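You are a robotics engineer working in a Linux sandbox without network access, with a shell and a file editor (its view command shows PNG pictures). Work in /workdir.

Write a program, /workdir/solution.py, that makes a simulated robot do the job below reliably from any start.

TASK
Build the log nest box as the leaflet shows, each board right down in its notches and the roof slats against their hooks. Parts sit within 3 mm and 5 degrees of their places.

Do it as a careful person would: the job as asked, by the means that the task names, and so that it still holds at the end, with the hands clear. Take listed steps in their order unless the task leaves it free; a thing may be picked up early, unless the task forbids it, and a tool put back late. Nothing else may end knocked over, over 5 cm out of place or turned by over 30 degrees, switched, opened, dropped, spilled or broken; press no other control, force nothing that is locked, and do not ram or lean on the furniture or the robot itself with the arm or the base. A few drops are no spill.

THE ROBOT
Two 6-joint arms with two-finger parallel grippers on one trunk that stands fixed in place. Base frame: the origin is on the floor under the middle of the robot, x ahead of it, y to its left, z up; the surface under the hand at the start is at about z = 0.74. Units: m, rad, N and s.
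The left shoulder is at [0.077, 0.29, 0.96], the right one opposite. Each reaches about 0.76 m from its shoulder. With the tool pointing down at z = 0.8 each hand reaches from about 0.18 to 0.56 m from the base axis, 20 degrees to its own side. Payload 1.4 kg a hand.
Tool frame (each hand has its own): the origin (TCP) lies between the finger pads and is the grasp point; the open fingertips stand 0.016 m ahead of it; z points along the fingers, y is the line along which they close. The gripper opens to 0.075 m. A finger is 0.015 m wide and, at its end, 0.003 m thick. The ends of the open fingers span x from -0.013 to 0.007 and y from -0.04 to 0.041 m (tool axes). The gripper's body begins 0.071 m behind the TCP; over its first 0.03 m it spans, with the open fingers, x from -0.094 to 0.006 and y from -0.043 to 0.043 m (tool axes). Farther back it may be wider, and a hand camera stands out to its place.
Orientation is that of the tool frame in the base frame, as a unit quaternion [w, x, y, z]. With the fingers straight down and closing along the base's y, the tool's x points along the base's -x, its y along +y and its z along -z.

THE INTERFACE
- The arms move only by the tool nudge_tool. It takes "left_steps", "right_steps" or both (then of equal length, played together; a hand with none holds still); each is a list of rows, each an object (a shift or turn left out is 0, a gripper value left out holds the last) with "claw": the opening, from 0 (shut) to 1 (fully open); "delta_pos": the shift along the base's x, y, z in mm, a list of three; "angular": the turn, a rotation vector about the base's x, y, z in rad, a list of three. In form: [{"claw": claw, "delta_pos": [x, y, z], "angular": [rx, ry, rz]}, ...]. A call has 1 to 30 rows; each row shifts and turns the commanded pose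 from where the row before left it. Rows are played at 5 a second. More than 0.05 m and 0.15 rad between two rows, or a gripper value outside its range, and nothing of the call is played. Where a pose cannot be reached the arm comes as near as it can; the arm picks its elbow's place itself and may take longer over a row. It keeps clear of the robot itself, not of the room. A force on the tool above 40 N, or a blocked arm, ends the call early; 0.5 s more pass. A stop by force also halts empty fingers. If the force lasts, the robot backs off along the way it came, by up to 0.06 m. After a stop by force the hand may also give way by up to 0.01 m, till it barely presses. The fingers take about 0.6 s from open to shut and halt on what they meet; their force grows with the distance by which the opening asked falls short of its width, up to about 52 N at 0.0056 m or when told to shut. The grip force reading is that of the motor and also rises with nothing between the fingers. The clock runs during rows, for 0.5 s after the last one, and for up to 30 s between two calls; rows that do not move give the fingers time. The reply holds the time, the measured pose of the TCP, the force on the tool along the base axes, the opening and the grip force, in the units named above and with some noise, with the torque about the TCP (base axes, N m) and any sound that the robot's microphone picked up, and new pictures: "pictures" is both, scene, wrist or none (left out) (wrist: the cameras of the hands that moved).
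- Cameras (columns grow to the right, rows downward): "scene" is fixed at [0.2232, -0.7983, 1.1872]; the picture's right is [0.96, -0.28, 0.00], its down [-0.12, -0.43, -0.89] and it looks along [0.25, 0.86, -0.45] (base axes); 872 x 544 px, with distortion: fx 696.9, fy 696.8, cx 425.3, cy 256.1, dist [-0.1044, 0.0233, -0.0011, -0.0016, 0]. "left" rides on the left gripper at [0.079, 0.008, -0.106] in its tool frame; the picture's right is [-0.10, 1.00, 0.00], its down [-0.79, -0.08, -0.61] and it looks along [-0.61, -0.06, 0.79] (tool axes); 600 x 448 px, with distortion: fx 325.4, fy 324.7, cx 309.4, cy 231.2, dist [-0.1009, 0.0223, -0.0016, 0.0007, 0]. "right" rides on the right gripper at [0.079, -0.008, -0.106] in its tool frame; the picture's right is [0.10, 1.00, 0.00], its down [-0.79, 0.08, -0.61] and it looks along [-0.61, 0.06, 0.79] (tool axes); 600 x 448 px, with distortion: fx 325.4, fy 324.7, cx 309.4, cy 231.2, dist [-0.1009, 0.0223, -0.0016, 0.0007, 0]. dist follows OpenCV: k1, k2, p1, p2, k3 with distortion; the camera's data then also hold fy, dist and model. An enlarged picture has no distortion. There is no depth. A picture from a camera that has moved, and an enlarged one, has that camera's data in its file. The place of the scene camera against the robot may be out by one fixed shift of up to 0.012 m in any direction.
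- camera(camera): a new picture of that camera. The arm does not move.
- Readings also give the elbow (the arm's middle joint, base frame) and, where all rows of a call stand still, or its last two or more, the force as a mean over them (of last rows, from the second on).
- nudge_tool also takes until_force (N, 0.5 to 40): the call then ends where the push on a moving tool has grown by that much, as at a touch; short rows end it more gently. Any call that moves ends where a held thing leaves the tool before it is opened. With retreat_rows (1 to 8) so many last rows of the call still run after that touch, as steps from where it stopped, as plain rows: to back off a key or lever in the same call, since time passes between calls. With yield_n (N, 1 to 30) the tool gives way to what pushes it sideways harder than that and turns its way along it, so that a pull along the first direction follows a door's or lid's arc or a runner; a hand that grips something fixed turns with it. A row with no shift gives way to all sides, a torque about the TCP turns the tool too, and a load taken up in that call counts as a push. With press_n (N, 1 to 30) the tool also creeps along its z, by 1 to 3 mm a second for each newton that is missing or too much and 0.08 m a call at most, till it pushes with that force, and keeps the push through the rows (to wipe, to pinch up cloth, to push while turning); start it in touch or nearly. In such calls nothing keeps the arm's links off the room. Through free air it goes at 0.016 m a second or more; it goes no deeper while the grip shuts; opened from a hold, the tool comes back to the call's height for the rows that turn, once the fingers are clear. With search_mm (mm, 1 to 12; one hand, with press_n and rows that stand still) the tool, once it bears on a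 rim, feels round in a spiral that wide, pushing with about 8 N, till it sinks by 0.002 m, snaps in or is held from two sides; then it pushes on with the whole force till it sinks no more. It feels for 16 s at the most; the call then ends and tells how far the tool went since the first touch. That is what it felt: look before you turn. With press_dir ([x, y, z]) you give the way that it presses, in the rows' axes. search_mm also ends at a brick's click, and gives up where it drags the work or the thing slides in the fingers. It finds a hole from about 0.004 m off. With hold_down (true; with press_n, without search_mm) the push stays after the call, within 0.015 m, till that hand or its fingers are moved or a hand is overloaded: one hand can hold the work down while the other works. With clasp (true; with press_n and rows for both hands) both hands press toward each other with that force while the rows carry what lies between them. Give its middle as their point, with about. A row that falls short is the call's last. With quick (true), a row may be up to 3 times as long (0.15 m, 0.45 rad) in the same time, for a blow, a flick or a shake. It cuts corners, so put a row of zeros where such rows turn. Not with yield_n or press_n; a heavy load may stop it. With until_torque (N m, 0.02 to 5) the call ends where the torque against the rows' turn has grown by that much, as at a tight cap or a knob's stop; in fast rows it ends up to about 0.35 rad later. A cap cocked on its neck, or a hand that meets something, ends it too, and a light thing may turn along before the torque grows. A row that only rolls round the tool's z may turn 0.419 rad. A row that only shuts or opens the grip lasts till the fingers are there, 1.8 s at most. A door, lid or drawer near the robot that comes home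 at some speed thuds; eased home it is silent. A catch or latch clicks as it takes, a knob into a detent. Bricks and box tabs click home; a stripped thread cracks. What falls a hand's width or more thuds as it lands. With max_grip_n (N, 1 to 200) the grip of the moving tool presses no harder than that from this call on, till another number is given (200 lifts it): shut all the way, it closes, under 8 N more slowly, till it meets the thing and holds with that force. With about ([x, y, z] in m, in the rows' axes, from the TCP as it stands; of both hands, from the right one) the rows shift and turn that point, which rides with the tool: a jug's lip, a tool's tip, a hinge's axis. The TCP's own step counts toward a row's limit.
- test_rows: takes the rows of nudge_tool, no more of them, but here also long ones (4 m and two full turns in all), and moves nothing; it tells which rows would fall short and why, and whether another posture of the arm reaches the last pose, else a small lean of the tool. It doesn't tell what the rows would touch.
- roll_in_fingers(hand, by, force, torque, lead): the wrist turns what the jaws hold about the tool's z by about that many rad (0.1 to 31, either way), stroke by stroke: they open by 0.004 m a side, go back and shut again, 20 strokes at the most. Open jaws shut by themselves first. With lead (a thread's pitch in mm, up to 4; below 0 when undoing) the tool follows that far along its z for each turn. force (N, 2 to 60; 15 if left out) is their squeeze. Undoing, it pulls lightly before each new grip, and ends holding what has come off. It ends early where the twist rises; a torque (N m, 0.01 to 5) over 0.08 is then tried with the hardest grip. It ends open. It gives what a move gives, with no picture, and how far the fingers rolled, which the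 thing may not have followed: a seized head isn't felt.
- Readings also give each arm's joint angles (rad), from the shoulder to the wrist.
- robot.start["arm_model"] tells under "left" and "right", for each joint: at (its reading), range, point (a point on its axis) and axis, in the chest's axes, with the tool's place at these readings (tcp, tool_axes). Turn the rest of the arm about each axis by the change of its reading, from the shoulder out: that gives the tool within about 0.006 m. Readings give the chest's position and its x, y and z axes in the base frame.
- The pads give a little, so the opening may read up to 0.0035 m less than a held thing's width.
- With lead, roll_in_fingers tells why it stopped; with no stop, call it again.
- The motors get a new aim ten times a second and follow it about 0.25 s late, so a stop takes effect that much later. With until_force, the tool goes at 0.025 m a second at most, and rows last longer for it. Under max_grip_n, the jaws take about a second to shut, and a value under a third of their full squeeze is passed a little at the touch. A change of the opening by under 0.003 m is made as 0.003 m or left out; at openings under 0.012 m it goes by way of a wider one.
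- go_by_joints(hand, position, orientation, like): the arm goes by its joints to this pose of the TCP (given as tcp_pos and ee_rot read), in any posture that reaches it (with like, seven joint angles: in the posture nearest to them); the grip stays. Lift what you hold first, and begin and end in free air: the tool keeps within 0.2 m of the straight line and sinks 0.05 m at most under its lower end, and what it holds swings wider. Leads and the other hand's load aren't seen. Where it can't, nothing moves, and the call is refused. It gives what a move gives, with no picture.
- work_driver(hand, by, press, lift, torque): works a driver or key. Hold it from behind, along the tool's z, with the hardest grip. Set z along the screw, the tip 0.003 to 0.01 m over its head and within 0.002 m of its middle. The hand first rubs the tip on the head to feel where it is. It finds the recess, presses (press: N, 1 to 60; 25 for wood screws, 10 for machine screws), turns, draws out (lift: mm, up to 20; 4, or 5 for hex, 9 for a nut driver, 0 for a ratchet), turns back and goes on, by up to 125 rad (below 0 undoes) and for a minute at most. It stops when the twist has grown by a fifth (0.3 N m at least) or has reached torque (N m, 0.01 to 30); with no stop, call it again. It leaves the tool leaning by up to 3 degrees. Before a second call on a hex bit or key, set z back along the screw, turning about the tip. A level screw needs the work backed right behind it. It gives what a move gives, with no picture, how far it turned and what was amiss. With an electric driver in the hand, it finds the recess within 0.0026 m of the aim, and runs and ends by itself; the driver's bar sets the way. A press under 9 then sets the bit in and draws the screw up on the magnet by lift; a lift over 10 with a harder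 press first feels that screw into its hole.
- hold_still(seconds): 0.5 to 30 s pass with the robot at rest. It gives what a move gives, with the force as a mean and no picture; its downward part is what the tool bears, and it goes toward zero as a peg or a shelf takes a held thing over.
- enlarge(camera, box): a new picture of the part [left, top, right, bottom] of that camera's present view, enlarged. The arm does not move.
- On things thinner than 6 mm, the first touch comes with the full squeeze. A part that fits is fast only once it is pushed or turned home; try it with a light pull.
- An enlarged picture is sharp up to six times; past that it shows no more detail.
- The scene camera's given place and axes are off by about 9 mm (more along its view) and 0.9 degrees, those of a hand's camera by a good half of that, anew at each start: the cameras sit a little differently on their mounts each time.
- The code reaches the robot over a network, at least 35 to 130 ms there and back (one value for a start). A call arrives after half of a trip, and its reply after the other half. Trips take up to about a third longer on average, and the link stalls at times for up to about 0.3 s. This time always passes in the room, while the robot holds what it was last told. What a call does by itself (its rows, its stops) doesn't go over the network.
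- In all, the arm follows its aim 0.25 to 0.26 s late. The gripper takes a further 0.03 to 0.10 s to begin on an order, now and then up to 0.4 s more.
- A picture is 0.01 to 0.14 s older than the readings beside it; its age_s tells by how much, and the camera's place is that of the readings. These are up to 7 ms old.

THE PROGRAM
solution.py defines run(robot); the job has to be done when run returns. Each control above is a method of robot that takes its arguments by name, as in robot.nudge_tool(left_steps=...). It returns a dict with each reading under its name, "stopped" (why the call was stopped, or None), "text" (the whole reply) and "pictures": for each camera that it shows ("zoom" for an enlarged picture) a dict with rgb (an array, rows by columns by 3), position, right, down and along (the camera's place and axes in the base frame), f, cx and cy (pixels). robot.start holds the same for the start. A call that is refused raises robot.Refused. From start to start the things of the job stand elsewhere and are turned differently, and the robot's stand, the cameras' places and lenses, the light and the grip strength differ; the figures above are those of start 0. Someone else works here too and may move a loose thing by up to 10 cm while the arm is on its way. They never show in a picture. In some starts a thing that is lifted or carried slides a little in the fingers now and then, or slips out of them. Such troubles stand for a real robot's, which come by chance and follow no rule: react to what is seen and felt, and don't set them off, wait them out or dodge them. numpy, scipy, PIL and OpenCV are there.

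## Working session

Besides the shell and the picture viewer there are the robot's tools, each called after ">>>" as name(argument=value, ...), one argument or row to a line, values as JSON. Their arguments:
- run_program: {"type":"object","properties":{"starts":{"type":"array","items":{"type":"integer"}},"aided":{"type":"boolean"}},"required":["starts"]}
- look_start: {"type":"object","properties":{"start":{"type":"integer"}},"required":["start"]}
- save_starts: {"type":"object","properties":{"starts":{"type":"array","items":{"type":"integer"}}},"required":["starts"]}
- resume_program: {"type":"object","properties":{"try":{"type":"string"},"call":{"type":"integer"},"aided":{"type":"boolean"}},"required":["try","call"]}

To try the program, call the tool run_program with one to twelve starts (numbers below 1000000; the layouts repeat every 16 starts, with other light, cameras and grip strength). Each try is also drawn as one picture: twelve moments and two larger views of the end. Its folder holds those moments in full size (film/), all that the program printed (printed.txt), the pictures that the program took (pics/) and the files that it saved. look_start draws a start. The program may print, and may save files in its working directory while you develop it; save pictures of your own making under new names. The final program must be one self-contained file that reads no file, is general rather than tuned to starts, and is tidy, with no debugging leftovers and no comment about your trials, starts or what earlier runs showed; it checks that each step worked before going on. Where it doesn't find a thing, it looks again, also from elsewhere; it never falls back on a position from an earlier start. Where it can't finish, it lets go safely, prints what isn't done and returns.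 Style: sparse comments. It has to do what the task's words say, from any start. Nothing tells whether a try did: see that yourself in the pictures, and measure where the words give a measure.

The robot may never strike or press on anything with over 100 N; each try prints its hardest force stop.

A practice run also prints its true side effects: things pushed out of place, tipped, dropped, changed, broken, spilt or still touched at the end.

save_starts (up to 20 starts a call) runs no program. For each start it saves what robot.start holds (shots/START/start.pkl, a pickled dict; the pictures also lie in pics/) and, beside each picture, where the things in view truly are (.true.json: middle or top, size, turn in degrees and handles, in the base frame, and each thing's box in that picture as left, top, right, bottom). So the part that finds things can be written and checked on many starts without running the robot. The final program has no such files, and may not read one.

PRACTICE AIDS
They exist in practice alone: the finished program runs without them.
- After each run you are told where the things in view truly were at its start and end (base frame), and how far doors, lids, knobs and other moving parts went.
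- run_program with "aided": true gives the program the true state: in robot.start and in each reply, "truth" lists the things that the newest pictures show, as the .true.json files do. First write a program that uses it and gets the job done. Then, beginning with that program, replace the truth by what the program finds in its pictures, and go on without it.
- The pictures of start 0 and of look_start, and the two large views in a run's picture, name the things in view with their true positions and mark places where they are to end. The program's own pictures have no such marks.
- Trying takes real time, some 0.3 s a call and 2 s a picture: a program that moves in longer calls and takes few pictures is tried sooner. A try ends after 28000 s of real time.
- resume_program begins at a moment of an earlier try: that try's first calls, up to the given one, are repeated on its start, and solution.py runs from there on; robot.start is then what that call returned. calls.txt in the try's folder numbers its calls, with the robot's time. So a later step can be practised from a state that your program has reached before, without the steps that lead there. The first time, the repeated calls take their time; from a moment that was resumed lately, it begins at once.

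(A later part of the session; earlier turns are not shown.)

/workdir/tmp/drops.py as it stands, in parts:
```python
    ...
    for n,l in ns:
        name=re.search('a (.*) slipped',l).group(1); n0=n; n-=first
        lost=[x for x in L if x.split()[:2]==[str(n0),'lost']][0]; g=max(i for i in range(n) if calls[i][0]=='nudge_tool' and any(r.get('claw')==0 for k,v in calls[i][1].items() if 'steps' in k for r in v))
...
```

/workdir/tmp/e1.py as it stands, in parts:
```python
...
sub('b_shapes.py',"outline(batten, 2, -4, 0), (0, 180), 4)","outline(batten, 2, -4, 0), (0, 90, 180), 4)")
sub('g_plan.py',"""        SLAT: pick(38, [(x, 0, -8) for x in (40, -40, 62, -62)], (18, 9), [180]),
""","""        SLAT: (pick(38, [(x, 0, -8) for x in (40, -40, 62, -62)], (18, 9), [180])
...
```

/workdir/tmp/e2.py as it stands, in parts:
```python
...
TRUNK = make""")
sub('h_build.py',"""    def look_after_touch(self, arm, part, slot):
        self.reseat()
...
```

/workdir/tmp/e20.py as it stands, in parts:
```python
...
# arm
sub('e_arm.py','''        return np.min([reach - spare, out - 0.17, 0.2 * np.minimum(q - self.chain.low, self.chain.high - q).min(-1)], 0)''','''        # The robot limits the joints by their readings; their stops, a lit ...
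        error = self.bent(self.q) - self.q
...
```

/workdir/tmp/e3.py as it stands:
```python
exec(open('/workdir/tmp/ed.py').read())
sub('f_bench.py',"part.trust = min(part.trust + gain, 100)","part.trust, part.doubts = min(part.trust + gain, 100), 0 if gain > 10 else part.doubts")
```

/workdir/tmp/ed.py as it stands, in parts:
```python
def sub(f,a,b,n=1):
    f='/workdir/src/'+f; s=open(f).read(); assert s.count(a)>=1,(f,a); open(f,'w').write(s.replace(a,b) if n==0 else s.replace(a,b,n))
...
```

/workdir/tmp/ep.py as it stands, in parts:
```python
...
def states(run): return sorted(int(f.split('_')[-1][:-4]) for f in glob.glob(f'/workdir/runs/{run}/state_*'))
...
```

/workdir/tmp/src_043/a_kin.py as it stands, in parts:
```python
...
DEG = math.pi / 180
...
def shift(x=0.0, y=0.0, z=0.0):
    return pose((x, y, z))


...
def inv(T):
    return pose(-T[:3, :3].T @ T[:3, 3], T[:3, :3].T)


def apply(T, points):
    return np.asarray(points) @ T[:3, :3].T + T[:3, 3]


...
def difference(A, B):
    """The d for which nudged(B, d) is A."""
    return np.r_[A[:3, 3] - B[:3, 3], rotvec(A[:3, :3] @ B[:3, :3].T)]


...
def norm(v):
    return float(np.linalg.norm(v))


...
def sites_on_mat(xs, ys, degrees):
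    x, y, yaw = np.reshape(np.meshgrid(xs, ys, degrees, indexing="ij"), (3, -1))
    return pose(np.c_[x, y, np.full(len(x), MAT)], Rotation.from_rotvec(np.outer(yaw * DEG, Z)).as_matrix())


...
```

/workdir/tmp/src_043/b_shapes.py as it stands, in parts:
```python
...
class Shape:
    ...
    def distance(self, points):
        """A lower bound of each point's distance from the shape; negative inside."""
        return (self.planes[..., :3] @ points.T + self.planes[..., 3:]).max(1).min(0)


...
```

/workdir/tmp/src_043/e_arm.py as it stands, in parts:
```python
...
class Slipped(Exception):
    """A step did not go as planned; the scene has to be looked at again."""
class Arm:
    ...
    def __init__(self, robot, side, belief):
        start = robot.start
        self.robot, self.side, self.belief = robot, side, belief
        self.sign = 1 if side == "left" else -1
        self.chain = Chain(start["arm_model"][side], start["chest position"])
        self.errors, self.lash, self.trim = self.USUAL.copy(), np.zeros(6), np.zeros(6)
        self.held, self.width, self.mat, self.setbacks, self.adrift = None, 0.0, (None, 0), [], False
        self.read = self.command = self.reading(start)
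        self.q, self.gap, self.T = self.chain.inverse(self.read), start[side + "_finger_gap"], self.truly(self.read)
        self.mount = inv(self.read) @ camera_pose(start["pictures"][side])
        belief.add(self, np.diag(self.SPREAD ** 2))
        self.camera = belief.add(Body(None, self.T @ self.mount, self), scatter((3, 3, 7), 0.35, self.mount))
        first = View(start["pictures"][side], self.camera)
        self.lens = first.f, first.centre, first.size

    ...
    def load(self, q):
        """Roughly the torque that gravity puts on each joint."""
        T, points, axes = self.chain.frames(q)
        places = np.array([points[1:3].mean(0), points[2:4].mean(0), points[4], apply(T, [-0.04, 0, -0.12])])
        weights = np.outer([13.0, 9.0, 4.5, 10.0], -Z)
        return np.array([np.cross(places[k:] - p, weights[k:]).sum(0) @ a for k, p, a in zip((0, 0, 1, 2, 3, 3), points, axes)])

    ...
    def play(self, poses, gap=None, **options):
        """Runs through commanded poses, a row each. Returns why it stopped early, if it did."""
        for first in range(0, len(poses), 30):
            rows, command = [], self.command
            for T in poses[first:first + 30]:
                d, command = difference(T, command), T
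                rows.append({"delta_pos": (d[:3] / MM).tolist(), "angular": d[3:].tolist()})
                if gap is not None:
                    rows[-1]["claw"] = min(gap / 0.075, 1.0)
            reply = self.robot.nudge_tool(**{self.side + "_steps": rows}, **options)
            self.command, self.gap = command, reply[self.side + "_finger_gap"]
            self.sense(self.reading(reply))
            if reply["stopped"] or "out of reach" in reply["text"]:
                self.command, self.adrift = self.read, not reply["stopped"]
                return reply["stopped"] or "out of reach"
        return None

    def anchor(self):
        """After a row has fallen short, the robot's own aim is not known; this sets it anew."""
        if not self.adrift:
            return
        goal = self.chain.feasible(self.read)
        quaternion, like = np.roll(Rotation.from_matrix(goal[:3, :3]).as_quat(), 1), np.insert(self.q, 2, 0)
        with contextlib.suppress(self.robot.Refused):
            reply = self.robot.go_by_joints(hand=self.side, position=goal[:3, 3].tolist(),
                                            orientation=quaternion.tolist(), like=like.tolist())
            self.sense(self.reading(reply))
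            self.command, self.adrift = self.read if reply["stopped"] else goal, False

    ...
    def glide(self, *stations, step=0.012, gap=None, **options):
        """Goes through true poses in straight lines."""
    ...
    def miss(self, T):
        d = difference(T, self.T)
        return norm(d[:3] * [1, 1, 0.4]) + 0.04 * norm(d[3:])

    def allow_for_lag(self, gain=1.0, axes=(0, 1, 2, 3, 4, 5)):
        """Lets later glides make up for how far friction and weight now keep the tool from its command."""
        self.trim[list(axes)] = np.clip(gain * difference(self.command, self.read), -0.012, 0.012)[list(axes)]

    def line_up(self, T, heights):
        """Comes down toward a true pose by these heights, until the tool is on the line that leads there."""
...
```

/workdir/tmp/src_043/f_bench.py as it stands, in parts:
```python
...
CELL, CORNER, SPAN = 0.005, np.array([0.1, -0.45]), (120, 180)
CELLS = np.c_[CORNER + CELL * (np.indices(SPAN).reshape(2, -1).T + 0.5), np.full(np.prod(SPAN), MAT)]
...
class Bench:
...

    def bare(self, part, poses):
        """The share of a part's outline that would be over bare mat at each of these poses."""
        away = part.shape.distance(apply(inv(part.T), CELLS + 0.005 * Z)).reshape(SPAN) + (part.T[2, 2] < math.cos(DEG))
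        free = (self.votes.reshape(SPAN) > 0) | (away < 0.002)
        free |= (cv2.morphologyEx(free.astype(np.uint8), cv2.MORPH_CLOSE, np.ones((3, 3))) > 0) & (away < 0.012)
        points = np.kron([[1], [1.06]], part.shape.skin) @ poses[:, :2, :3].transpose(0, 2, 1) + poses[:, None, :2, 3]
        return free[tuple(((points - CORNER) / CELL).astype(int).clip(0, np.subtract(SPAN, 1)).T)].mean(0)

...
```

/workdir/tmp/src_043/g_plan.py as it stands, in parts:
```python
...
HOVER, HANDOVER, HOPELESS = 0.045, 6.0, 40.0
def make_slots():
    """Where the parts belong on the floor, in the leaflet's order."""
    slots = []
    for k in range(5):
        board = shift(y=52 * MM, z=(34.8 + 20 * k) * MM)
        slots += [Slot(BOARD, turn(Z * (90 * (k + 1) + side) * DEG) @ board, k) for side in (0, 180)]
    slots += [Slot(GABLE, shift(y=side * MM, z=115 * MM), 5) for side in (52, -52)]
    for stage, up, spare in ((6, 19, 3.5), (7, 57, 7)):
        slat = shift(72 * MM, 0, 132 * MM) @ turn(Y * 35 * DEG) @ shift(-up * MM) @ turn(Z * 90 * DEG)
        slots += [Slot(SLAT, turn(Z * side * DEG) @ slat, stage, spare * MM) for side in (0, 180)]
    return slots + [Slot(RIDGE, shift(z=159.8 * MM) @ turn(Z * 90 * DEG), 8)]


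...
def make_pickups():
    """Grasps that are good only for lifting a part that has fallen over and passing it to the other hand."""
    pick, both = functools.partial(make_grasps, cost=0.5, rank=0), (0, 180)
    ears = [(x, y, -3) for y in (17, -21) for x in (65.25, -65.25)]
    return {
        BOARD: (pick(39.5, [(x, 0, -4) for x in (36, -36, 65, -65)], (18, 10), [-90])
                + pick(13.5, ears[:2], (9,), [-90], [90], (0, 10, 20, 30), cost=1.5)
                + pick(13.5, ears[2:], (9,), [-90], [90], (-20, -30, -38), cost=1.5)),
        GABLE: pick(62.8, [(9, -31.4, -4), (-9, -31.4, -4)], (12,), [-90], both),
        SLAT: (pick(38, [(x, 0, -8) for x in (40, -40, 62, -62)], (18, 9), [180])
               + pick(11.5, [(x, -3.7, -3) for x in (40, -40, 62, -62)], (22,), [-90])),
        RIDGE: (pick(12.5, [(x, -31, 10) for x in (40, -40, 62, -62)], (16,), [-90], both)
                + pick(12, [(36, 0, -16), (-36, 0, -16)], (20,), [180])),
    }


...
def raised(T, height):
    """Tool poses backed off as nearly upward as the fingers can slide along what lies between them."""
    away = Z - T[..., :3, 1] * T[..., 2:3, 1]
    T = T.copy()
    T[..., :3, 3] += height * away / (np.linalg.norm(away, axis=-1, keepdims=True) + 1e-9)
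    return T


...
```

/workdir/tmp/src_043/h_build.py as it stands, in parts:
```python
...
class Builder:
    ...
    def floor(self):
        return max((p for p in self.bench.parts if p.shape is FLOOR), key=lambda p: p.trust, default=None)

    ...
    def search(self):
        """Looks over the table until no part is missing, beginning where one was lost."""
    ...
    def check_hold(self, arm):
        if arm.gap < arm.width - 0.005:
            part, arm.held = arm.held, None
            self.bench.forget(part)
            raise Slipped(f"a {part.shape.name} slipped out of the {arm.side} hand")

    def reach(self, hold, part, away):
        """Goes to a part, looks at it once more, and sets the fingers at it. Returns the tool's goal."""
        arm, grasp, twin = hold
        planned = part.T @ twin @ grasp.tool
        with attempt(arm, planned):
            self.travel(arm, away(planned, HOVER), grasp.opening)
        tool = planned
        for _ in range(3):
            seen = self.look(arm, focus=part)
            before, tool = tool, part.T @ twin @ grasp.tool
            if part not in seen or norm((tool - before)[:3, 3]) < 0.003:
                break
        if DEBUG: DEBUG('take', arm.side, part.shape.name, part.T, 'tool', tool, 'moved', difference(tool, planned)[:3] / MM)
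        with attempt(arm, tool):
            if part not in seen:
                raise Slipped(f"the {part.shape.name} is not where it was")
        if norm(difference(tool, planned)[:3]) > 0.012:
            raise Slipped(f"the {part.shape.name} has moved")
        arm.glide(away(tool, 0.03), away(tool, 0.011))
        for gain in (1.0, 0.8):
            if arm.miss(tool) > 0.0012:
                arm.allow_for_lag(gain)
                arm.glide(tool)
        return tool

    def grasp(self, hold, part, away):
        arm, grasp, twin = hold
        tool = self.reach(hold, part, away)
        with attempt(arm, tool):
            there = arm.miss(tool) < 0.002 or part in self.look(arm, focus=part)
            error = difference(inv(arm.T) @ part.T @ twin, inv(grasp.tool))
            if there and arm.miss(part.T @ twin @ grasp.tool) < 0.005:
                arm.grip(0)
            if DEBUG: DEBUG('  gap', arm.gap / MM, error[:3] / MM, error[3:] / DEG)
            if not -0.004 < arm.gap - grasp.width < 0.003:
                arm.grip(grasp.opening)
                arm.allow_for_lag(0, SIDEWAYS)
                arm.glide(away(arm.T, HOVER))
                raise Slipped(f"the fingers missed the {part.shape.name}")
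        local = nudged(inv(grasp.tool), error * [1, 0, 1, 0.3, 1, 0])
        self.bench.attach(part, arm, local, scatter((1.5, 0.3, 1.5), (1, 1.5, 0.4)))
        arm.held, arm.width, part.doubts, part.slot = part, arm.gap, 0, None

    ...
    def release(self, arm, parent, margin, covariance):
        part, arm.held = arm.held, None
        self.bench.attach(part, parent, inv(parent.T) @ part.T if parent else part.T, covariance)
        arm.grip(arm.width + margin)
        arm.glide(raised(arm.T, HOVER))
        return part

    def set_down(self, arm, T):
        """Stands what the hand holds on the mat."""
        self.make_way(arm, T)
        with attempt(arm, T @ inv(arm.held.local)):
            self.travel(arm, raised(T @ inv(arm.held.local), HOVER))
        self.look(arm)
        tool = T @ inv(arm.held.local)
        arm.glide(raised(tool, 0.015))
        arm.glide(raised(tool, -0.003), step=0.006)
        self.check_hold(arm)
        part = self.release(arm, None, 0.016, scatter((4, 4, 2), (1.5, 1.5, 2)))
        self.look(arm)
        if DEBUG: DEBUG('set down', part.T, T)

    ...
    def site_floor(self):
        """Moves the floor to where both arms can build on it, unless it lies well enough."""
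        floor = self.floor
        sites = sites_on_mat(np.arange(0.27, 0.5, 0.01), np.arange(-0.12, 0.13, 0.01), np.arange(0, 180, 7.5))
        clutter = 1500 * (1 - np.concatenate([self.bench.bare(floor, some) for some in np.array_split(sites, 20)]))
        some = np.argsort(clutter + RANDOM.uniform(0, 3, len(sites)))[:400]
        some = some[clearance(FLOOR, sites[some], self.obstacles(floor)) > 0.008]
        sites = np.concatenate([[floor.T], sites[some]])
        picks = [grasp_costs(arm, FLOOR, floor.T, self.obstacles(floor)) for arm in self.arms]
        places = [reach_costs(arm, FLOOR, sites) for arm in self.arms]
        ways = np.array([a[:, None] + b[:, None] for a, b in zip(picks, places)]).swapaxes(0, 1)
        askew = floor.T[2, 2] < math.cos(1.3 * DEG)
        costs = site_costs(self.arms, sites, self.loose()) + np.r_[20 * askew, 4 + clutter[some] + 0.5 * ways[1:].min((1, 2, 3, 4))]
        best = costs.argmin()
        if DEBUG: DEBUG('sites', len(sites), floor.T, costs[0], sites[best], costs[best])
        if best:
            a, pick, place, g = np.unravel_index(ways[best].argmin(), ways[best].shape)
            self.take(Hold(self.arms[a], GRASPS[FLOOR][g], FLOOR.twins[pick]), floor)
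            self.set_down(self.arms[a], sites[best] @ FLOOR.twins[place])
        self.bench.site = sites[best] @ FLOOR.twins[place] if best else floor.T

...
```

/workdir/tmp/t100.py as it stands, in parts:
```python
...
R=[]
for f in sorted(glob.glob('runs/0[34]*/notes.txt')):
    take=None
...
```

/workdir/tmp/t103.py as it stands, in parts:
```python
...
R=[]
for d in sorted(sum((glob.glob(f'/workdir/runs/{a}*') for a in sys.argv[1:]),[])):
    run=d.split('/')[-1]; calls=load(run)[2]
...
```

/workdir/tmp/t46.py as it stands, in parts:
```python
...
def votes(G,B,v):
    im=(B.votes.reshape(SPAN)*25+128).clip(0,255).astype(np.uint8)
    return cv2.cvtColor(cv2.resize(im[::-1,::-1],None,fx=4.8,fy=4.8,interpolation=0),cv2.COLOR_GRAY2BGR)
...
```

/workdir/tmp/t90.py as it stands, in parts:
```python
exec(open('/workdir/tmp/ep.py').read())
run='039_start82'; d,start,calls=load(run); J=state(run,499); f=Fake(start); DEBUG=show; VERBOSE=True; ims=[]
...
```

```bash
cd /workdir && cat > tmp/e4.py <<'E'
exec(open('/workdir/tmp/ed.py').read())
sub('g_plan.py',"(7, 57, 7))","(7, 57, 11.5))")
sub('g_plan.py',"for x in (40, -40, 62, -62)], (22,), [-90])","for x in (0, 40, -40, 62, -62)], (22, 10), [-90])")
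sub('h_build.py',"""        arm.glide(raised(arm.T, HOVER))
        return part
""","""        arm.glide(*[raised(shift(z=0.003) @ arm.T, height) for height in (0, HOVER)])
        return part
""")
sub('h_build.py',"""        arm.glide(raised(tool, 0.015))
        arm.glide(raised(tool, -0.003), step=0.006)
""","""        arm.line_up(tool, (28, 20, 14))
        arm.glide(raised(tool, -0.003), step=0.006)
""")
sub('h_build.py',"""        if norm(difference(tool, planned)[:3]) > 0.012:
            raise Slipped(f"the {part.shape.name} has moved")
        arm.glide(away(tool, 0.03), away(tool, 0.011))
        for gain in (1.0, 0.8):
            if arm.miss(tool) > 0.0012:
                arm.allow_for_lag(gain)
                arm.glide(tool)
        return tool
""","""        if norm(difference(tool, planned)[:3]) > 0.012 or norm(difference(tool, planned)[3:]) > 8 * DEG:
            raise Slipped(f"the {part.shape.name} has moved")
        stopped = arm.glide(away(tool, 0.03), away(tool, 0.011))
        for gain in (1.0, 0.8):
            if not stopped and 0.0012 < arm.miss(tool) < 0.025:
                arm.allow_for_lag(gain)
                stopped = arm.glide(tool)
        return tool
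""")
sub('h_build.py',"grasp.tool) < 0.005:","grasp.tool) < 0.006:")
sub('e_arm.py',"""        if not self.adrift:
            return
""","""        if not self.adrift and norm((self.command - self.read)[:3, 3]) < 0.045:
            return
""")
sub('f_bench.py',"""    def bare(self, part, poses):
        \"\"\"The share of a part's outline that would be over bare mat at each of these poses.\"\"\"
        away = part.shape.distance(apply(inv(part.T), CELLS + 0.005 * Z)).reshape(SPAN) + (part.T[2, 2] < math.cos(DEG))
        free = (self.votes.reshape(SPAN) > 0) | (away < 0.002)
        free |= (cv2.morphologyEx(free.astype(np.uint8), cv2.MORPH_CLOSE, np.ones((3, 3))) > 0) & (away < 0.012)
""","""    def chart_under(self, part):
        \"\"\"Notes that the mat is bare under a part that lies flat on it.\"\"\"
        away = part.shape.distance(apply(inv(part.T), CELLS + 0.005 * Z))
        free = ((self.votes > 0) | (away < 0.002)).astype(np.uint8).reshape(SPAN)
        self.votes[(cv2.morphologyEx(free, cv2.MORPH_CLOSE, np.ones((3, 3))).ravel() > 0) & (away < 0.012)] = 2

    def bare(self, part, poses):
        \"\"\"The share of a part's outline that would be over bare mat at each of these poses.\"\"\"
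        free = self.votes.reshape(SPAN) > 0
""")
sub('h_build.py',"""        floor = self.floor
        sites = sites_on_mat(np.arange(0.27, 0.5, 0.01)""","""        floor = self.floor
        askew = floor.T[2, 2] < math.cos(1.3 * DEG)
        if not askew:
            self.bench.chart_under(floor)
        sites = sites_on_mat(np.arange(0.27, 0.5, 0.01)""")
sub('h_build.py',"""        askew = floor.T[2, 2] < math.cos(1.3 * DEG)
        costs = site_costs""","        costs = site_costs")
sub('h_build.py',"np.r_[20 * askew,","np.r_[200 * askew,")
E
python tmp/e4.py; cat tmp/t90.py; cat > tmp/mk_drops.py <<'E'
"""collects, for each drop, the search pictures with the belief before each (without discoveries) and the truth"""
exec(open('/workdir/tmp/ep.py').read())
import re
out=[]
for d in sorted(sum((glob.glob(f'/workdir/runs/{a}*') for a in sys.argv[1:]),[])):
    run=d.split('/')[-1]; L=open(d+'/notes.txt').read().splitlines(); calls=load(run)[2]
    for n,l in [(int(l.split()[0]),l) for l in L if 'slipped out' in l and 'TROUBLE' in l]:
        name=re.search('a (.*) slipped',l).group(1)
        if n not in states(run): continue
        g=max(i for i in range(n) if calls[i][0]=='nudge_tool' and any(r.get('claw')==0 for k,v in calls[i][1].items() if 'steps' in k for r in v) and min(calls[i][2][h+'_finger_gap'] for h in('left','right'))>.004)
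        T=lambda cs:[t for c in cs if c[0]=='enlarge' for t in c[2].get('truth',[]) if name in t['name']]
        old=T(calls[:n]); new=sorted(T(calls[n:n+8]),key=lambda t:-min(norm(np.subtract(t['centre'],o['centre'])) for o in old))
        if new: out.append((run,n,name,new[0])); print(run,n,name,new[0]['centre'],new[0]['yaw'],new[0]['tilt'])
pickle.dump(out,open('/workdir/tmp/drops.pkl','wb'))
E
python tmp/mk_drops.py 039 041 044 | tr '\n' ';'
```

```text
exec(open('/workdir/tmp/ep.py').read())
run='039_start82'; d,start,calls=load(run); J=state(run,499); f=Fake(start); DEBUG=show; VERBOSE=True; ims=[]
for i in range(499,515):
    c=calls[i]
    if c[0]=='enlarge':
        arm=J.arms[c[1]['camera']=='right']; arm.robot=f; f.pic=picture(d,calls,i); print('---',i+1)
        last=[]
        def view(s,spot=None): last.append(plain_view(s)); return last[-1]
        Arm.view=view
        J.bench.look(arm,search=True); v=last[-1]
        for p in J.bench.parts:
            if p.shape is SLAT and not p.parent:
                o=[b for b in J.bench.surroundings(v) if b is not p]
                show('slat',p.T,p.T[2,2],p.trust,purity(v,[p],o),purity(v,[Body(SLAT, p.T @ shift(z=SLAT.high[2]) @ turn(X * math.pi))],o))
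        ims.append(draw(v,J.bench.parts,1))
    else:
        arm=J.arms['right_steps' in c[1]]; arm.gap=c[2][arm.side+'_finger_gap']; arm.sense(arm.reading(c[2]))
mont(ims,3)
print([t for t in calls[513][2]['truth'] if 'slat' in t['name']])
039_start82 499 roof slat [0.362, -0.209, 0.757] 88.0 180;039_start93 766 roof slat [0.432, -0.283, 0.757] -123.0 0;039_start99 64 wall board [0.517, 0.056, 0.755] -51.0 96;041_start102 411 roof slat [0.333, -0.175, 0.757] -100.0 0;041_start107 510 roof slat [0.423, -0.287, 0.769] -75.0 90;044_start112 129 wall board [0.287, 0.227, 0.778] -1.0 0;044_start112 171 wall board [0.296, 0.212, 0.778] 4.0 0;044_start112 183 wall board [0.315, 0.16, 0.768] -17.0 89;044_start113 44 wall board [0.354, 0.094, 0.771] 4.0 19;044_start114 85 wall board [0.4, -0.028, 0.788] 42.0 86;044_start115 61 wall board [0.338, 0.134, 0.764] -15.0 90;044_start115 272 wall board [0.299, 0.164, 0.764] 13.0 90;044_start116 87 floor [0.432, -0.087, 0.767] -125.0 0;044_start116 148 wall board [0.55, 0.123, 0.796] 55.0 86;044_start116 352 wall board [0.524, 0.211, 0.778] -16.0 0;044_start116 417 wall board [0.499, 0.071, 0.769] -12.0 90;044_start116 757 roof slat [0.291, -0.306, 0.757] -97.0 0;044_start117 85 wall board [0.313, 0.191, 0.764] -3.0 90;044_start117 244 wall board [0.408, 0.074, 0.766] 20.0 58;044_start118 47 floor [0.465, -0.025, 0.767] -56.0 0;044_start118 133 wall board [0.545, 0.164, 0.778] -20.0 0;044_start118 179 wall board [0.484, 0.136, 0.768] -38.0 87;044_start118 396 gable [0.46, -0.257, 0.795] 20.0 0;044_start119 112 wall board [0.466, 0.208, 0.764] -3.0 90;044_start119 227 wall board [0.444, 0.17, 0.778] -3.0 0;044_start119 380 gable [0.415, -0.119, 0.756] 20.0 90;044_start119 435 gable [0.36, -0.132, 0.756] 11.0 90;044_start119 513 roof slat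 [0.32, -0.14, 0.77] 69.0 120;044_start119 595 roof slat [0.411, 0.057, 0.895] 91.0 35;044_start120 165 wall board [0.392, 0.365, 0.778] -27.0 0;044_start120 430 roof slat [0.481, 0.173, 0.897] -67.0 35;044_start120 581 roof slat [0.415, 0.276, 0.895] -71.0 35;044_start120 639 roof slat [0.396, -0.033, 0.757] -81.0 0;044_start120 703 roof slat [0.401, -0.009, 0.757] -83.0 0;044_start121 287 wall board [0.297, 0.288, 0.778] 6.0 0;044_start121 383 roof slat [0.465, -0.13, 0.757] 96.0 180;044_start122 27 floor [0.427, -0.062, 0.767] 5.0 0;044_start122 145 wall board [0.317, 0.216, 0.764] -1.0 90;044_start122 256 wall board [0.517, 0.241, 0.763] -26.0 94;044_start123 113 wall board [0.422, 0.181, 0.778] -8.0 27;044_start123 201 wall board [0.519, -0.016, 0.771] -30.0 24;044_start123 591 wall board [0.446, 0.114, 0.764] -16.0 90;
```

```bash
cd /workdir && ls && wc -l src/*.py && cat src/a_kin.py src/b_shapes.py
```

```text
build.py
keep
pics
runs
shots
solution.py
src
start0
tmp
   186 src/a_kin.py
   180 src/b_shapes.py
   313 src/c_vision.py
    73 src/d_belief.py
   208 src/e_arm.py
   315 src/f_bench.py
   319 src/g_plan.py
   683 src/h_build.py
  2277 total
import collections
import contextlib
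import functools
import itertools
import math

import cv2
import numpy as np
from scipy.linalg import block_diag
from scipy.optimize import linear_sum_assignment
from scipy.sparse.csgraph import shortest_path
from scipy.spatial import ConvexHull
from scipy.spatial.transform import Rotation

MM = 1e-3
DEG = math.pi / 180
X, Y, Z = np.eye(3)
MAT = 0.75
RANDOM = np.random.default_rng(0)


# ---------------------------------------------------------------- rigid motions

def pose(p=(0, 0, 0), R=np.eye(3)):
    T = np.zeros(np.shape(p)[:-1] + (4, 4))
    T[..., :3, :3], T[..., :3, 3], T[..., 3, 3] = R, p, 1
    return T


def shift(x=0.0, y=0.0, z=0.0):
    return pose((x, y, z))


def turn(vector):
    return pose(R=cv2.Rodrigues(np.asarray(vector, float))[0])


def inv(T):
    return pose(-T[:3, :3].T @ T[:3, 3], T[:3, :3].T)


def apply(T, points):
    return np.asarray(points) @ T[:3, :3].T + T[:3, 3]


def rotvec(R):
    return Rotation.from_matrix(R[:3, :3]).as_rotvec()


def nudged(T, d):
    """T shifted by d[:3] and turned about its own origin by d[3:], both in base axes."""
    return pose(T[:3, 3] + d[:3], turn(d[3:])[:3, :3] @ T[:3, :3])


def difference(A, B):
    """The d for which nudged(B, d) is A."""
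    return np.r_[A[:3, 3] - B[:3, 3], rotvec(A[:3, :3] @ B[:3, :3].T)]


def between(A, B, count):
    d = difference(B, A)
    return [nudged(A, d * k / count) for k in range(1, count + 1)]


def norm(v):
    return float(np.linalg.norm(v))


def wrap(angle):
    return (angle + math.pi) % (2 * math.pi) - math.pi


def heading(T):
    return math.atan2(T[1, 0], T[0, 0])


def level(x, y, z, yaw):
    return shift(x, y, z) @ turn(Z * yaw)


def sites_on_mat(xs, ys, degrees):
    x, y, yaw = np.reshape(np.meshgrid(xs, ys, degrees, indexing="ij"), (3, -1))
    return pose(np.c_[x, y, np.full(len(x), MAT)], Rotation.from_rotvec(np.outer(yaw * DEG, Z)).as_matrix())


def scatter(mm, degrees, T=np.eye(4)):
    """The covariance of a pose known to so many millimetres and degrees: one number each, or three in the axes of T."""
    return spun(T) @ np.diag(np.r_[np.full(3, MM) * mm, np.full(3, DEG) * degrees] ** 2) @ spun(T).T


def carry(lever):
    """Turns a small motion of a body at one point into its motion at another."""
    C = np.eye(6)
    C[:3, 3:] = np.cross(lever, np.eye(3))
    return C


def spun(T):
    return np.kron(np.eye(2), T[:3, :3])


DOWN = pose(R=np.diag([-1.0, 1.0, -1.0]))


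# ---------------------------------------------------------------- arm kinematics

class Chain:
    """Forward and inverse kinematics of one arm, from the model that the robot reports."""
    JOINTS = [0, 1, 3, 4, 5, 6]

    def __init__(self, model, chest):
        at, point, axis, limits = (np.array(model[k], float)[self.JOINTS] for k in ("at", "point", "axis", "range"))
        axis /= np.linalg.norm(axis, axis=1, keepdims=True)
        self.low, self.high = limits.T
        self.point, self.axis = np.zeros((6, 3)), np.zeros((6, 3))
        T = pose(chest)
        for j in range(6):
            self.point[j], self.axis[j] = apply(T, point[j]), np.round(T[:3, :3] @ axis[j])
            T = T @ pose(point[j]) @ turn(-at[j] * axis[j]) @ pose(-point[j])
        self.twists = np.array([pose(np.cross(p, a), np.cross(np.eye(3), a)) for p, a in zip(self.point, self.axis)])
        self.twists[:, 3, 3] = 0
        self.tool = T @ pose(model["tcp"], np.array(model["tool_axes"]).T)
        self.tool[:3, :3] = np.round(self.tool[:3, :3])
        self.wrist = np.array([self.point[5, 0], *self.point[4, 1:]])
        self.wrist_in_tool = apply(inv(self.tool), self.wrist)
        self.links = [(b - a)[[0, 2]] for a, b in zip(self.point[1:4], [*self.point[2:4], self.wrist])]

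    def stages(self, q):
        q = np.asarray(q)[..., None, None]
        steps = np.eye(4) + np.sin(q) * self.twists + (1 - np.cos(q)) * (self.twists @ self.twists)
        return np.array(list(itertools.accumulate(np.moveaxis(steps, -3, 0), np.matmul)))

    def forward(self, q):
        """The tool's pose for any array of joint angles."""
        return self.stages(q)[-1] @ self.tool

    def frames(self, q):
        """The tool's pose, and a point and the axis of every joint."""
        stages = self.stages(q)
        points, axes = np.einsum("jab,kjb->kja", stages[:, :3, :3], [self.point, self.axis])
        return stages[-1] @ self.tool, points + stages[:, :3, 3], axes

    def solve(self, T):
        """Elbow-up joint angles for any array of tool poses, and the reach (m) that each leaves to spare."""
        R = T[..., :3, :3]
        w = T[..., :3, 3] + R @ self.wrist_in_tool - self.point[0]
        swing = np.arctan2(w[..., 1], w[..., 0])
        out = np.cos(swing)[..., None] * R[..., 0, :] + np.sin(swing)[..., None] * R[..., 1, :]
        side = np.cos(swing)[..., None] * R[..., 1, :] - np.sin(swing)[..., None] * R[..., 0, :]
        sign = self.tool[1, 2]
        q5 = np.arccos(np.clip(side[..., 2] * sign, -1, 1))
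        pitch = np.arctan2(out[..., 2], R[..., 2, 2]) % (2 * math.pi)
        q6 = np.arctan2(side[..., 0], side[..., 1]) * self.axis[5, 1] * sign
        (a, b, c), tilt = [norm(v) for v in self.links], [math.atan2(*v) for v in self.links]
        r = np.hypot(w[..., 0], w[..., 1]) - (self.point[1, 0] - self.point[0, 0]) - c * np.sin(pitch + tilt[2])
        h = w[..., 2] - (self.point[1, 2] - self.point[0, 2]) - c * np.cos(pitch + tilt[2])
        bend = np.arccos(np.clip((r * r + h * h - a * a - b * b) / (2 * a * b), -1, 1))
        q2 = np.arctan2(r, h) - np.arctan2(b * np.sin(bend), a + b * np.cos(bend)) - tilt[0]
        q3 = bend + tilt[0] - tilt[1]
        q = np.stack([swing * self.axis[0, 2], q2, q3, pitch - q2 - q3, q5, q6], -1)
        return q, a + b - np.hypot(r, h)

    def inverse(self, T):
        return self.solve(T)[0]

    def limited(self, T):
        """Joint angles for any array of tool poses, kept within their ranges."""
        return np.clip(self.inverse(T), self.low + 0.01, self.high - 0.01)

    def feasible(self, T):
        """The poses themselves where the joints can take them; else poses at their places, turned as little as need be."""
        near = T
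        for _ in range(6):
            near = self.forward(self.limited(pose(T[..., :3, 3], near[..., :3, :3])))
        return near

    def forearm(self, T):
        """Points along the forearm, from the elbow to the wrist, for an array of tool poses."""
        q = self.inverse(T)
        points = [self.point[1] - self.point[0]]
        for (out, up), angle in zip(self.links, np.cumsum(q[..., 1:4], -1).T):
            c, s = np.cos(angle), np.sin(angle)
            points.append(points[-1] + np.stack([out * c + up * s, 0 * c, up * c - out * s], -1))
        points = np.concatenate([np.linspace(points[1], points[2], 6), points[3][None]])
        swing = q[..., 0] * self.axis[0, 2]
        return self.point[0] + np.stack([points[..., 0] * np.cos(swing), points[..., 0] * np.sin(swing), points[..., 2]], -1)


# ---------------------------------------------------------------- shapes of the parts and the hand (mm)

# Shades are ranges of log brightness, red over green and green over blue, all against the mat's.
SHADE = np.array([[1 / 3, 1, 0], [1 / 3, -1, 1], [1 / 3, 0, -1]])
PALE, GREEN = ((-0.3, 1.1), (0.03, 0.26), (-0.16, 0.09)), ((-0.8, 0.6), (-0.33, -0.015), (0.035, 0.27))
GREY, BARE = ((-0.9, -0.1), (0.08, 0.16), (-0.12, -0.04)), ((-0.3, 0.3), (0, 0), (0, 0))


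def alike(tone, shades):
    shade = tone @ SHADE
    return np.all((shade > shades[..., 0]) & (shade < shades[..., 1]), -1)


class Shape:
    """A union of convex pieces with their shades, the edges that a camera can see on it, and the ways in which it can lie."""

    def __init__(self, name, shades, pieces, edges=(), rests=(), count=1):
        self.name, self.count, self.shades = name, count, np.broadcast_to(shades, (len(pieces), 3, 2))
        self.edges = np.array(edges, float).reshape(-1, 2, 3) * MM
        hulls = [np.unique(np.round(ConvexHull(np.array(p, float) * MM).equations, 7), axis=0) for p in pieces]
        most = max(len(h) for h in hulls)
        self.planes = np.array([np.vstack([h] + [h[:1]] * (most - len(h))) for h in hulls])
        self.pieces = [np.array(p, float) * MM for p in pieces]
        self.corners = np.unique(np.vstack(self.pieces), axis=0)
        self.low, self.high = self.corners.min(0), self.corners.max(0)
        self.twins = np.array([np.eye(4), turn(Z * math.pi)])
        rolls = [turn(X * a * DEG) for a in rests]
        self.rests = [shift(z=-apply(R, self.corners)[:, 2].min()) @ R for R in rolls]

    def skin(self):
        """Points all over the shape, about 12 mm apart."""
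        lines = [np.linspace(a, b, int(norm(b - a) / 0.004) + 2)
                 for piece in self.pieces for a, b in itertools.combinations(piece, 2)]
        points = np.vstack([self.corners] + lines)
        first = np.unique(np.floor(points / 0.012), axis=0, return_index=True)[1]
        return points[np.union1d(first, np.arange(len(self.corners)))]

    def core(self):
        return np.vstack([p.mean(0) + k * (p - p.mean(0)) for p in self.pieces for k in (0.2, 0.45, 0.7)])

    def distance(self, points):
        """A lower bound of each point's distance from the shape; negative inside."""
        return (self.planes[..., :3] @ points.T + self.planes[..., 3:]).max(1).min(0)


def extrude(profile, axis, a, b):
    return [np.insert(np.array(p, float), axis, w) for w in (a, b) for p in profile]


def outline(profile, axis, a, b):
    v, n = extrude(profile, axis, a, b), len(profile)
    return [(v[k + i], v[k + (i + 1) % n]) for k in (0, n) for i in range(n)] + [(v[i], v[n + i]) for i in range(n)]


def rect(u0, u1, v0, v1):
    return [(u0, v0), (u1, v0), (u1, v1), (u0, v1)]


def mirrored(half):
    return half + [(-u, v) for u, v in reversed(half)]


def notch(z, inward, depth=10):
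    """The profile of one notch in an edge at height z, from the middle of the board outward."""
    return [(44, z), (45.5, z + 1.5 * inward), (45.5, z + depth * inward),
            (58.5, z + depth * inward), (58.5, z + 1.5 * inward), (60, z)]


def log_pieces(z0, z1, web0, web1, y):
    spans = [(-45.5, 45.5, z0, z1), (58.5, 72, z0, z1), (-72, -58.5, z0, z1), (-72, 72, web0, web1)]
    return [extrude(rect(*s), 1, y - 6, y + 6) for s in spans]


def make_board():
    h = 19.8
    profile = mirrored(notch(-h, 1) + [(72, -h), (72, h)] + notch(h, -1)[::-1])
    pieces = log_pieces(-h, h, 10 - h, h - 10, 0)
    board = Shape("wall board", ((-0.8, 0.9), (0.125, 0.48), (0.06, 0.24)), pieces, outline(profile, 1, -6, 6), (0, 90), 10)
    board.twins = np.vstack([board.twins, board.twins @ turn(X * math.pi)])
    return board


def make_floor():
    plate, sill = rect(-81.7, 81.7, -81.7, 81.7), mirrored([(72, 15), (72, 35)] + notch(35, -1)[::-1])
    pieces, edges = [extrude(plate, 2, 0, 15)], outline(plate, 2, 0, 15)
    for y in (-52, 52):
        pieces += log_pieces(15, 35, 15, 25, y)
        edges += outline(sill, 1, y - 6, y + 6)
    return Shape("floor", ((-0.6, 0.7), (0.23, 0.41), (0.13, 0.27)), pieces, edges, (0,))


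def make_gable():
    hook = [(72, 8), (74.2, 8), (80.5, 20.5), (76.6, 23.4), (72, 17)]
    profile = mirrored(notch(0, 1) + [(72, 0)] + hook + [(6.5, 62.8), (6.5, 52.8)])
    halves = [[(6.5, 10), (72, 10), (72, 17), (6.5, 62.8)], hook, rect(58.5, 72, 0, 10)]
    flats = halves + [[(-u, v) for u, v in p] for p in halves] + [rect(-45.5, 45.5, 0, 10), rect(-6.5, 6.5, 10, 52.8)]
    return Shape("gable", PALE, [extrude(p, 1, -6, 6) for p in flats], outline(profile, 1, -6, 6), (0, 90), 2)


def make_slat():
    plate, batten = rect(-76, 76, -19, 19), rect(-43.5, 43.5, -11, 11)
    pieces = [extrude(plate, 2, 0, 9.4), extrude(batten, 2, -4, 0)]
    return Shape("roof slat", (GREEN, PALE), pieces, outline(plate, 2, 0, 9.4) + outline(batten, 2, -4, 0), (0, 90, 180), 4)


def make_ridge():
    cap, keel = [(-21, 24.6), (21, 24.6), (21, 33.2), (0, 40.6), (-21, 33.2)], mirrored(notch(0, 1, 8) + [(72, 0), (72, 24.6)])
    pieces = [extrude(cap, 0, -78, 78)] + log_pieces(0, 24.6, 8, 24.6, 0)
    edges = outline(cap, 0, -78, 78) + outline(keel, 1, -6, 6)
    return Shape("ridge", ((-1.0, 0.35), (0.2, 0.39), (0.01, 0.125)), pieces, edges, (0, 58.6, 160.6))


@functools.lru_cache(None)
def make_hand(gap):
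    """The gripper in its tool frame, open by gap. A finger's sections are (z, back, inner face, outer face)."""
    sections = [(16, -3.8, 0, 2.6), (9, -11.1, 0, 3.9), (-11, -28.6, 0.7, 7.4), (-48, -62.1, 3.2, 22.8), (-62, -72, 3.5, 25)]
    pieces, edges = [], []
    for side in (-1, 1):
        rings = [[(x, side * (gap / 2 + y), z) for x, y in rect(back, 6.7, inner, outer)]
                 for z, back, inner, outer in sections]
        pieces += [a + b for a, b in zip(rings, rings[1:])]
        edges += [(a[k], b[k]) for a, b in zip(rings, rings[1:4]) for k in range(3)] + [rings[0][1:3]]
    wide = max(gap / 2 + 25, 45)
    pieces += [extrude(rect(-94, 6.7, -wide, wide), 2, -100, -62), extrude(rect(-85, 0, -40, 40), 2, -210, -100),
               extrude(rect(52, 108, -30, 30), 2, -145, -92)]
    return Shape("hand", GREY, pieces, edges)


def make_solid(name, *boxes):
    return Shape(name, GREY, [extrude(rect(*box[:4]), 2, *box[4:]) for box in boxes])


LIMB = make_solid("limb", (-38, 38, -38, 38, -38, 38))
HOUSE = make_solid("house", (-82, 82, -82, 82, -95, 20), (-20, 20, -78, 78, 20, 105))
TRUNK = make_solid("trunk", (-200, 160, -480, 480, 600, 868), (0, 118, 240, 360, 868, 1000), (0, 118, -360, -240, 868, 1000))
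BOARD, FLOOR, GABLE, SLAT, RIDGE = KIT = make_board(), make_floor(), make_gable(), make_slat(), make_ridge()


class Body:
    """A shape at a pose, perhaps riding on a parent."""

    def __init__(self, shape, T, parent=None):
        self.shape, self.T, self.parent = shape, T, parent
        self.trust, self.doubts, self.taps, self.slot = 0.0, 0, 0, None
        self.local = inv(parent.T) @ T if parent else T

    def levers(self):
        return spun(self.parent.T) if self.parent else np.eye(6)

    def correct(self, d):
        self.local = nudged(self.local, d)

    def refresh(self):
        self.T = self.parent.T @ self.local if self.parent else self.local


def clearance(shape, poses, bodies):
    """For each pose of a shape, how far it stays from the bodies (0.03 m at most)."""
    poses = np.asarray(poses)
    room = np.full(len(poses), 0.03)
    reach = np.linalg.norm(shape.corners, axis=1).max() + 0.03
    for body in bodies:
        box, local = body.shape, inv(body.T) @ poses
        close = np.flatnonzero(np.maximum(box.low - local[:, :3, 3], local[:, :3, 3] - box.high).max(1) < reach)
        points = shape.skin @ local[close, :3, :3].transpose(0, 2, 1) + local[close, None, :3, 3]
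        near = np.nonzero(np.all((points > box.low - 0.03) & (points < box.high + 0.03), 2))
        np.minimum.at(room, close[near[0]], box.distance(points[near]))
    return room


def overlap(a, b):
    """Whether two bodies take up the same room."""
    if norm(a.T[:3, 3] - b.T[:3, 3]) > 0.2:
        return False
    inside = [np.mean(q.shape.distance(apply(inv(q.T) @ p.T, p.shape.core)) < 0) for p, q in ((a, b), (b, a))]
    return max(inside) > 0.08
```

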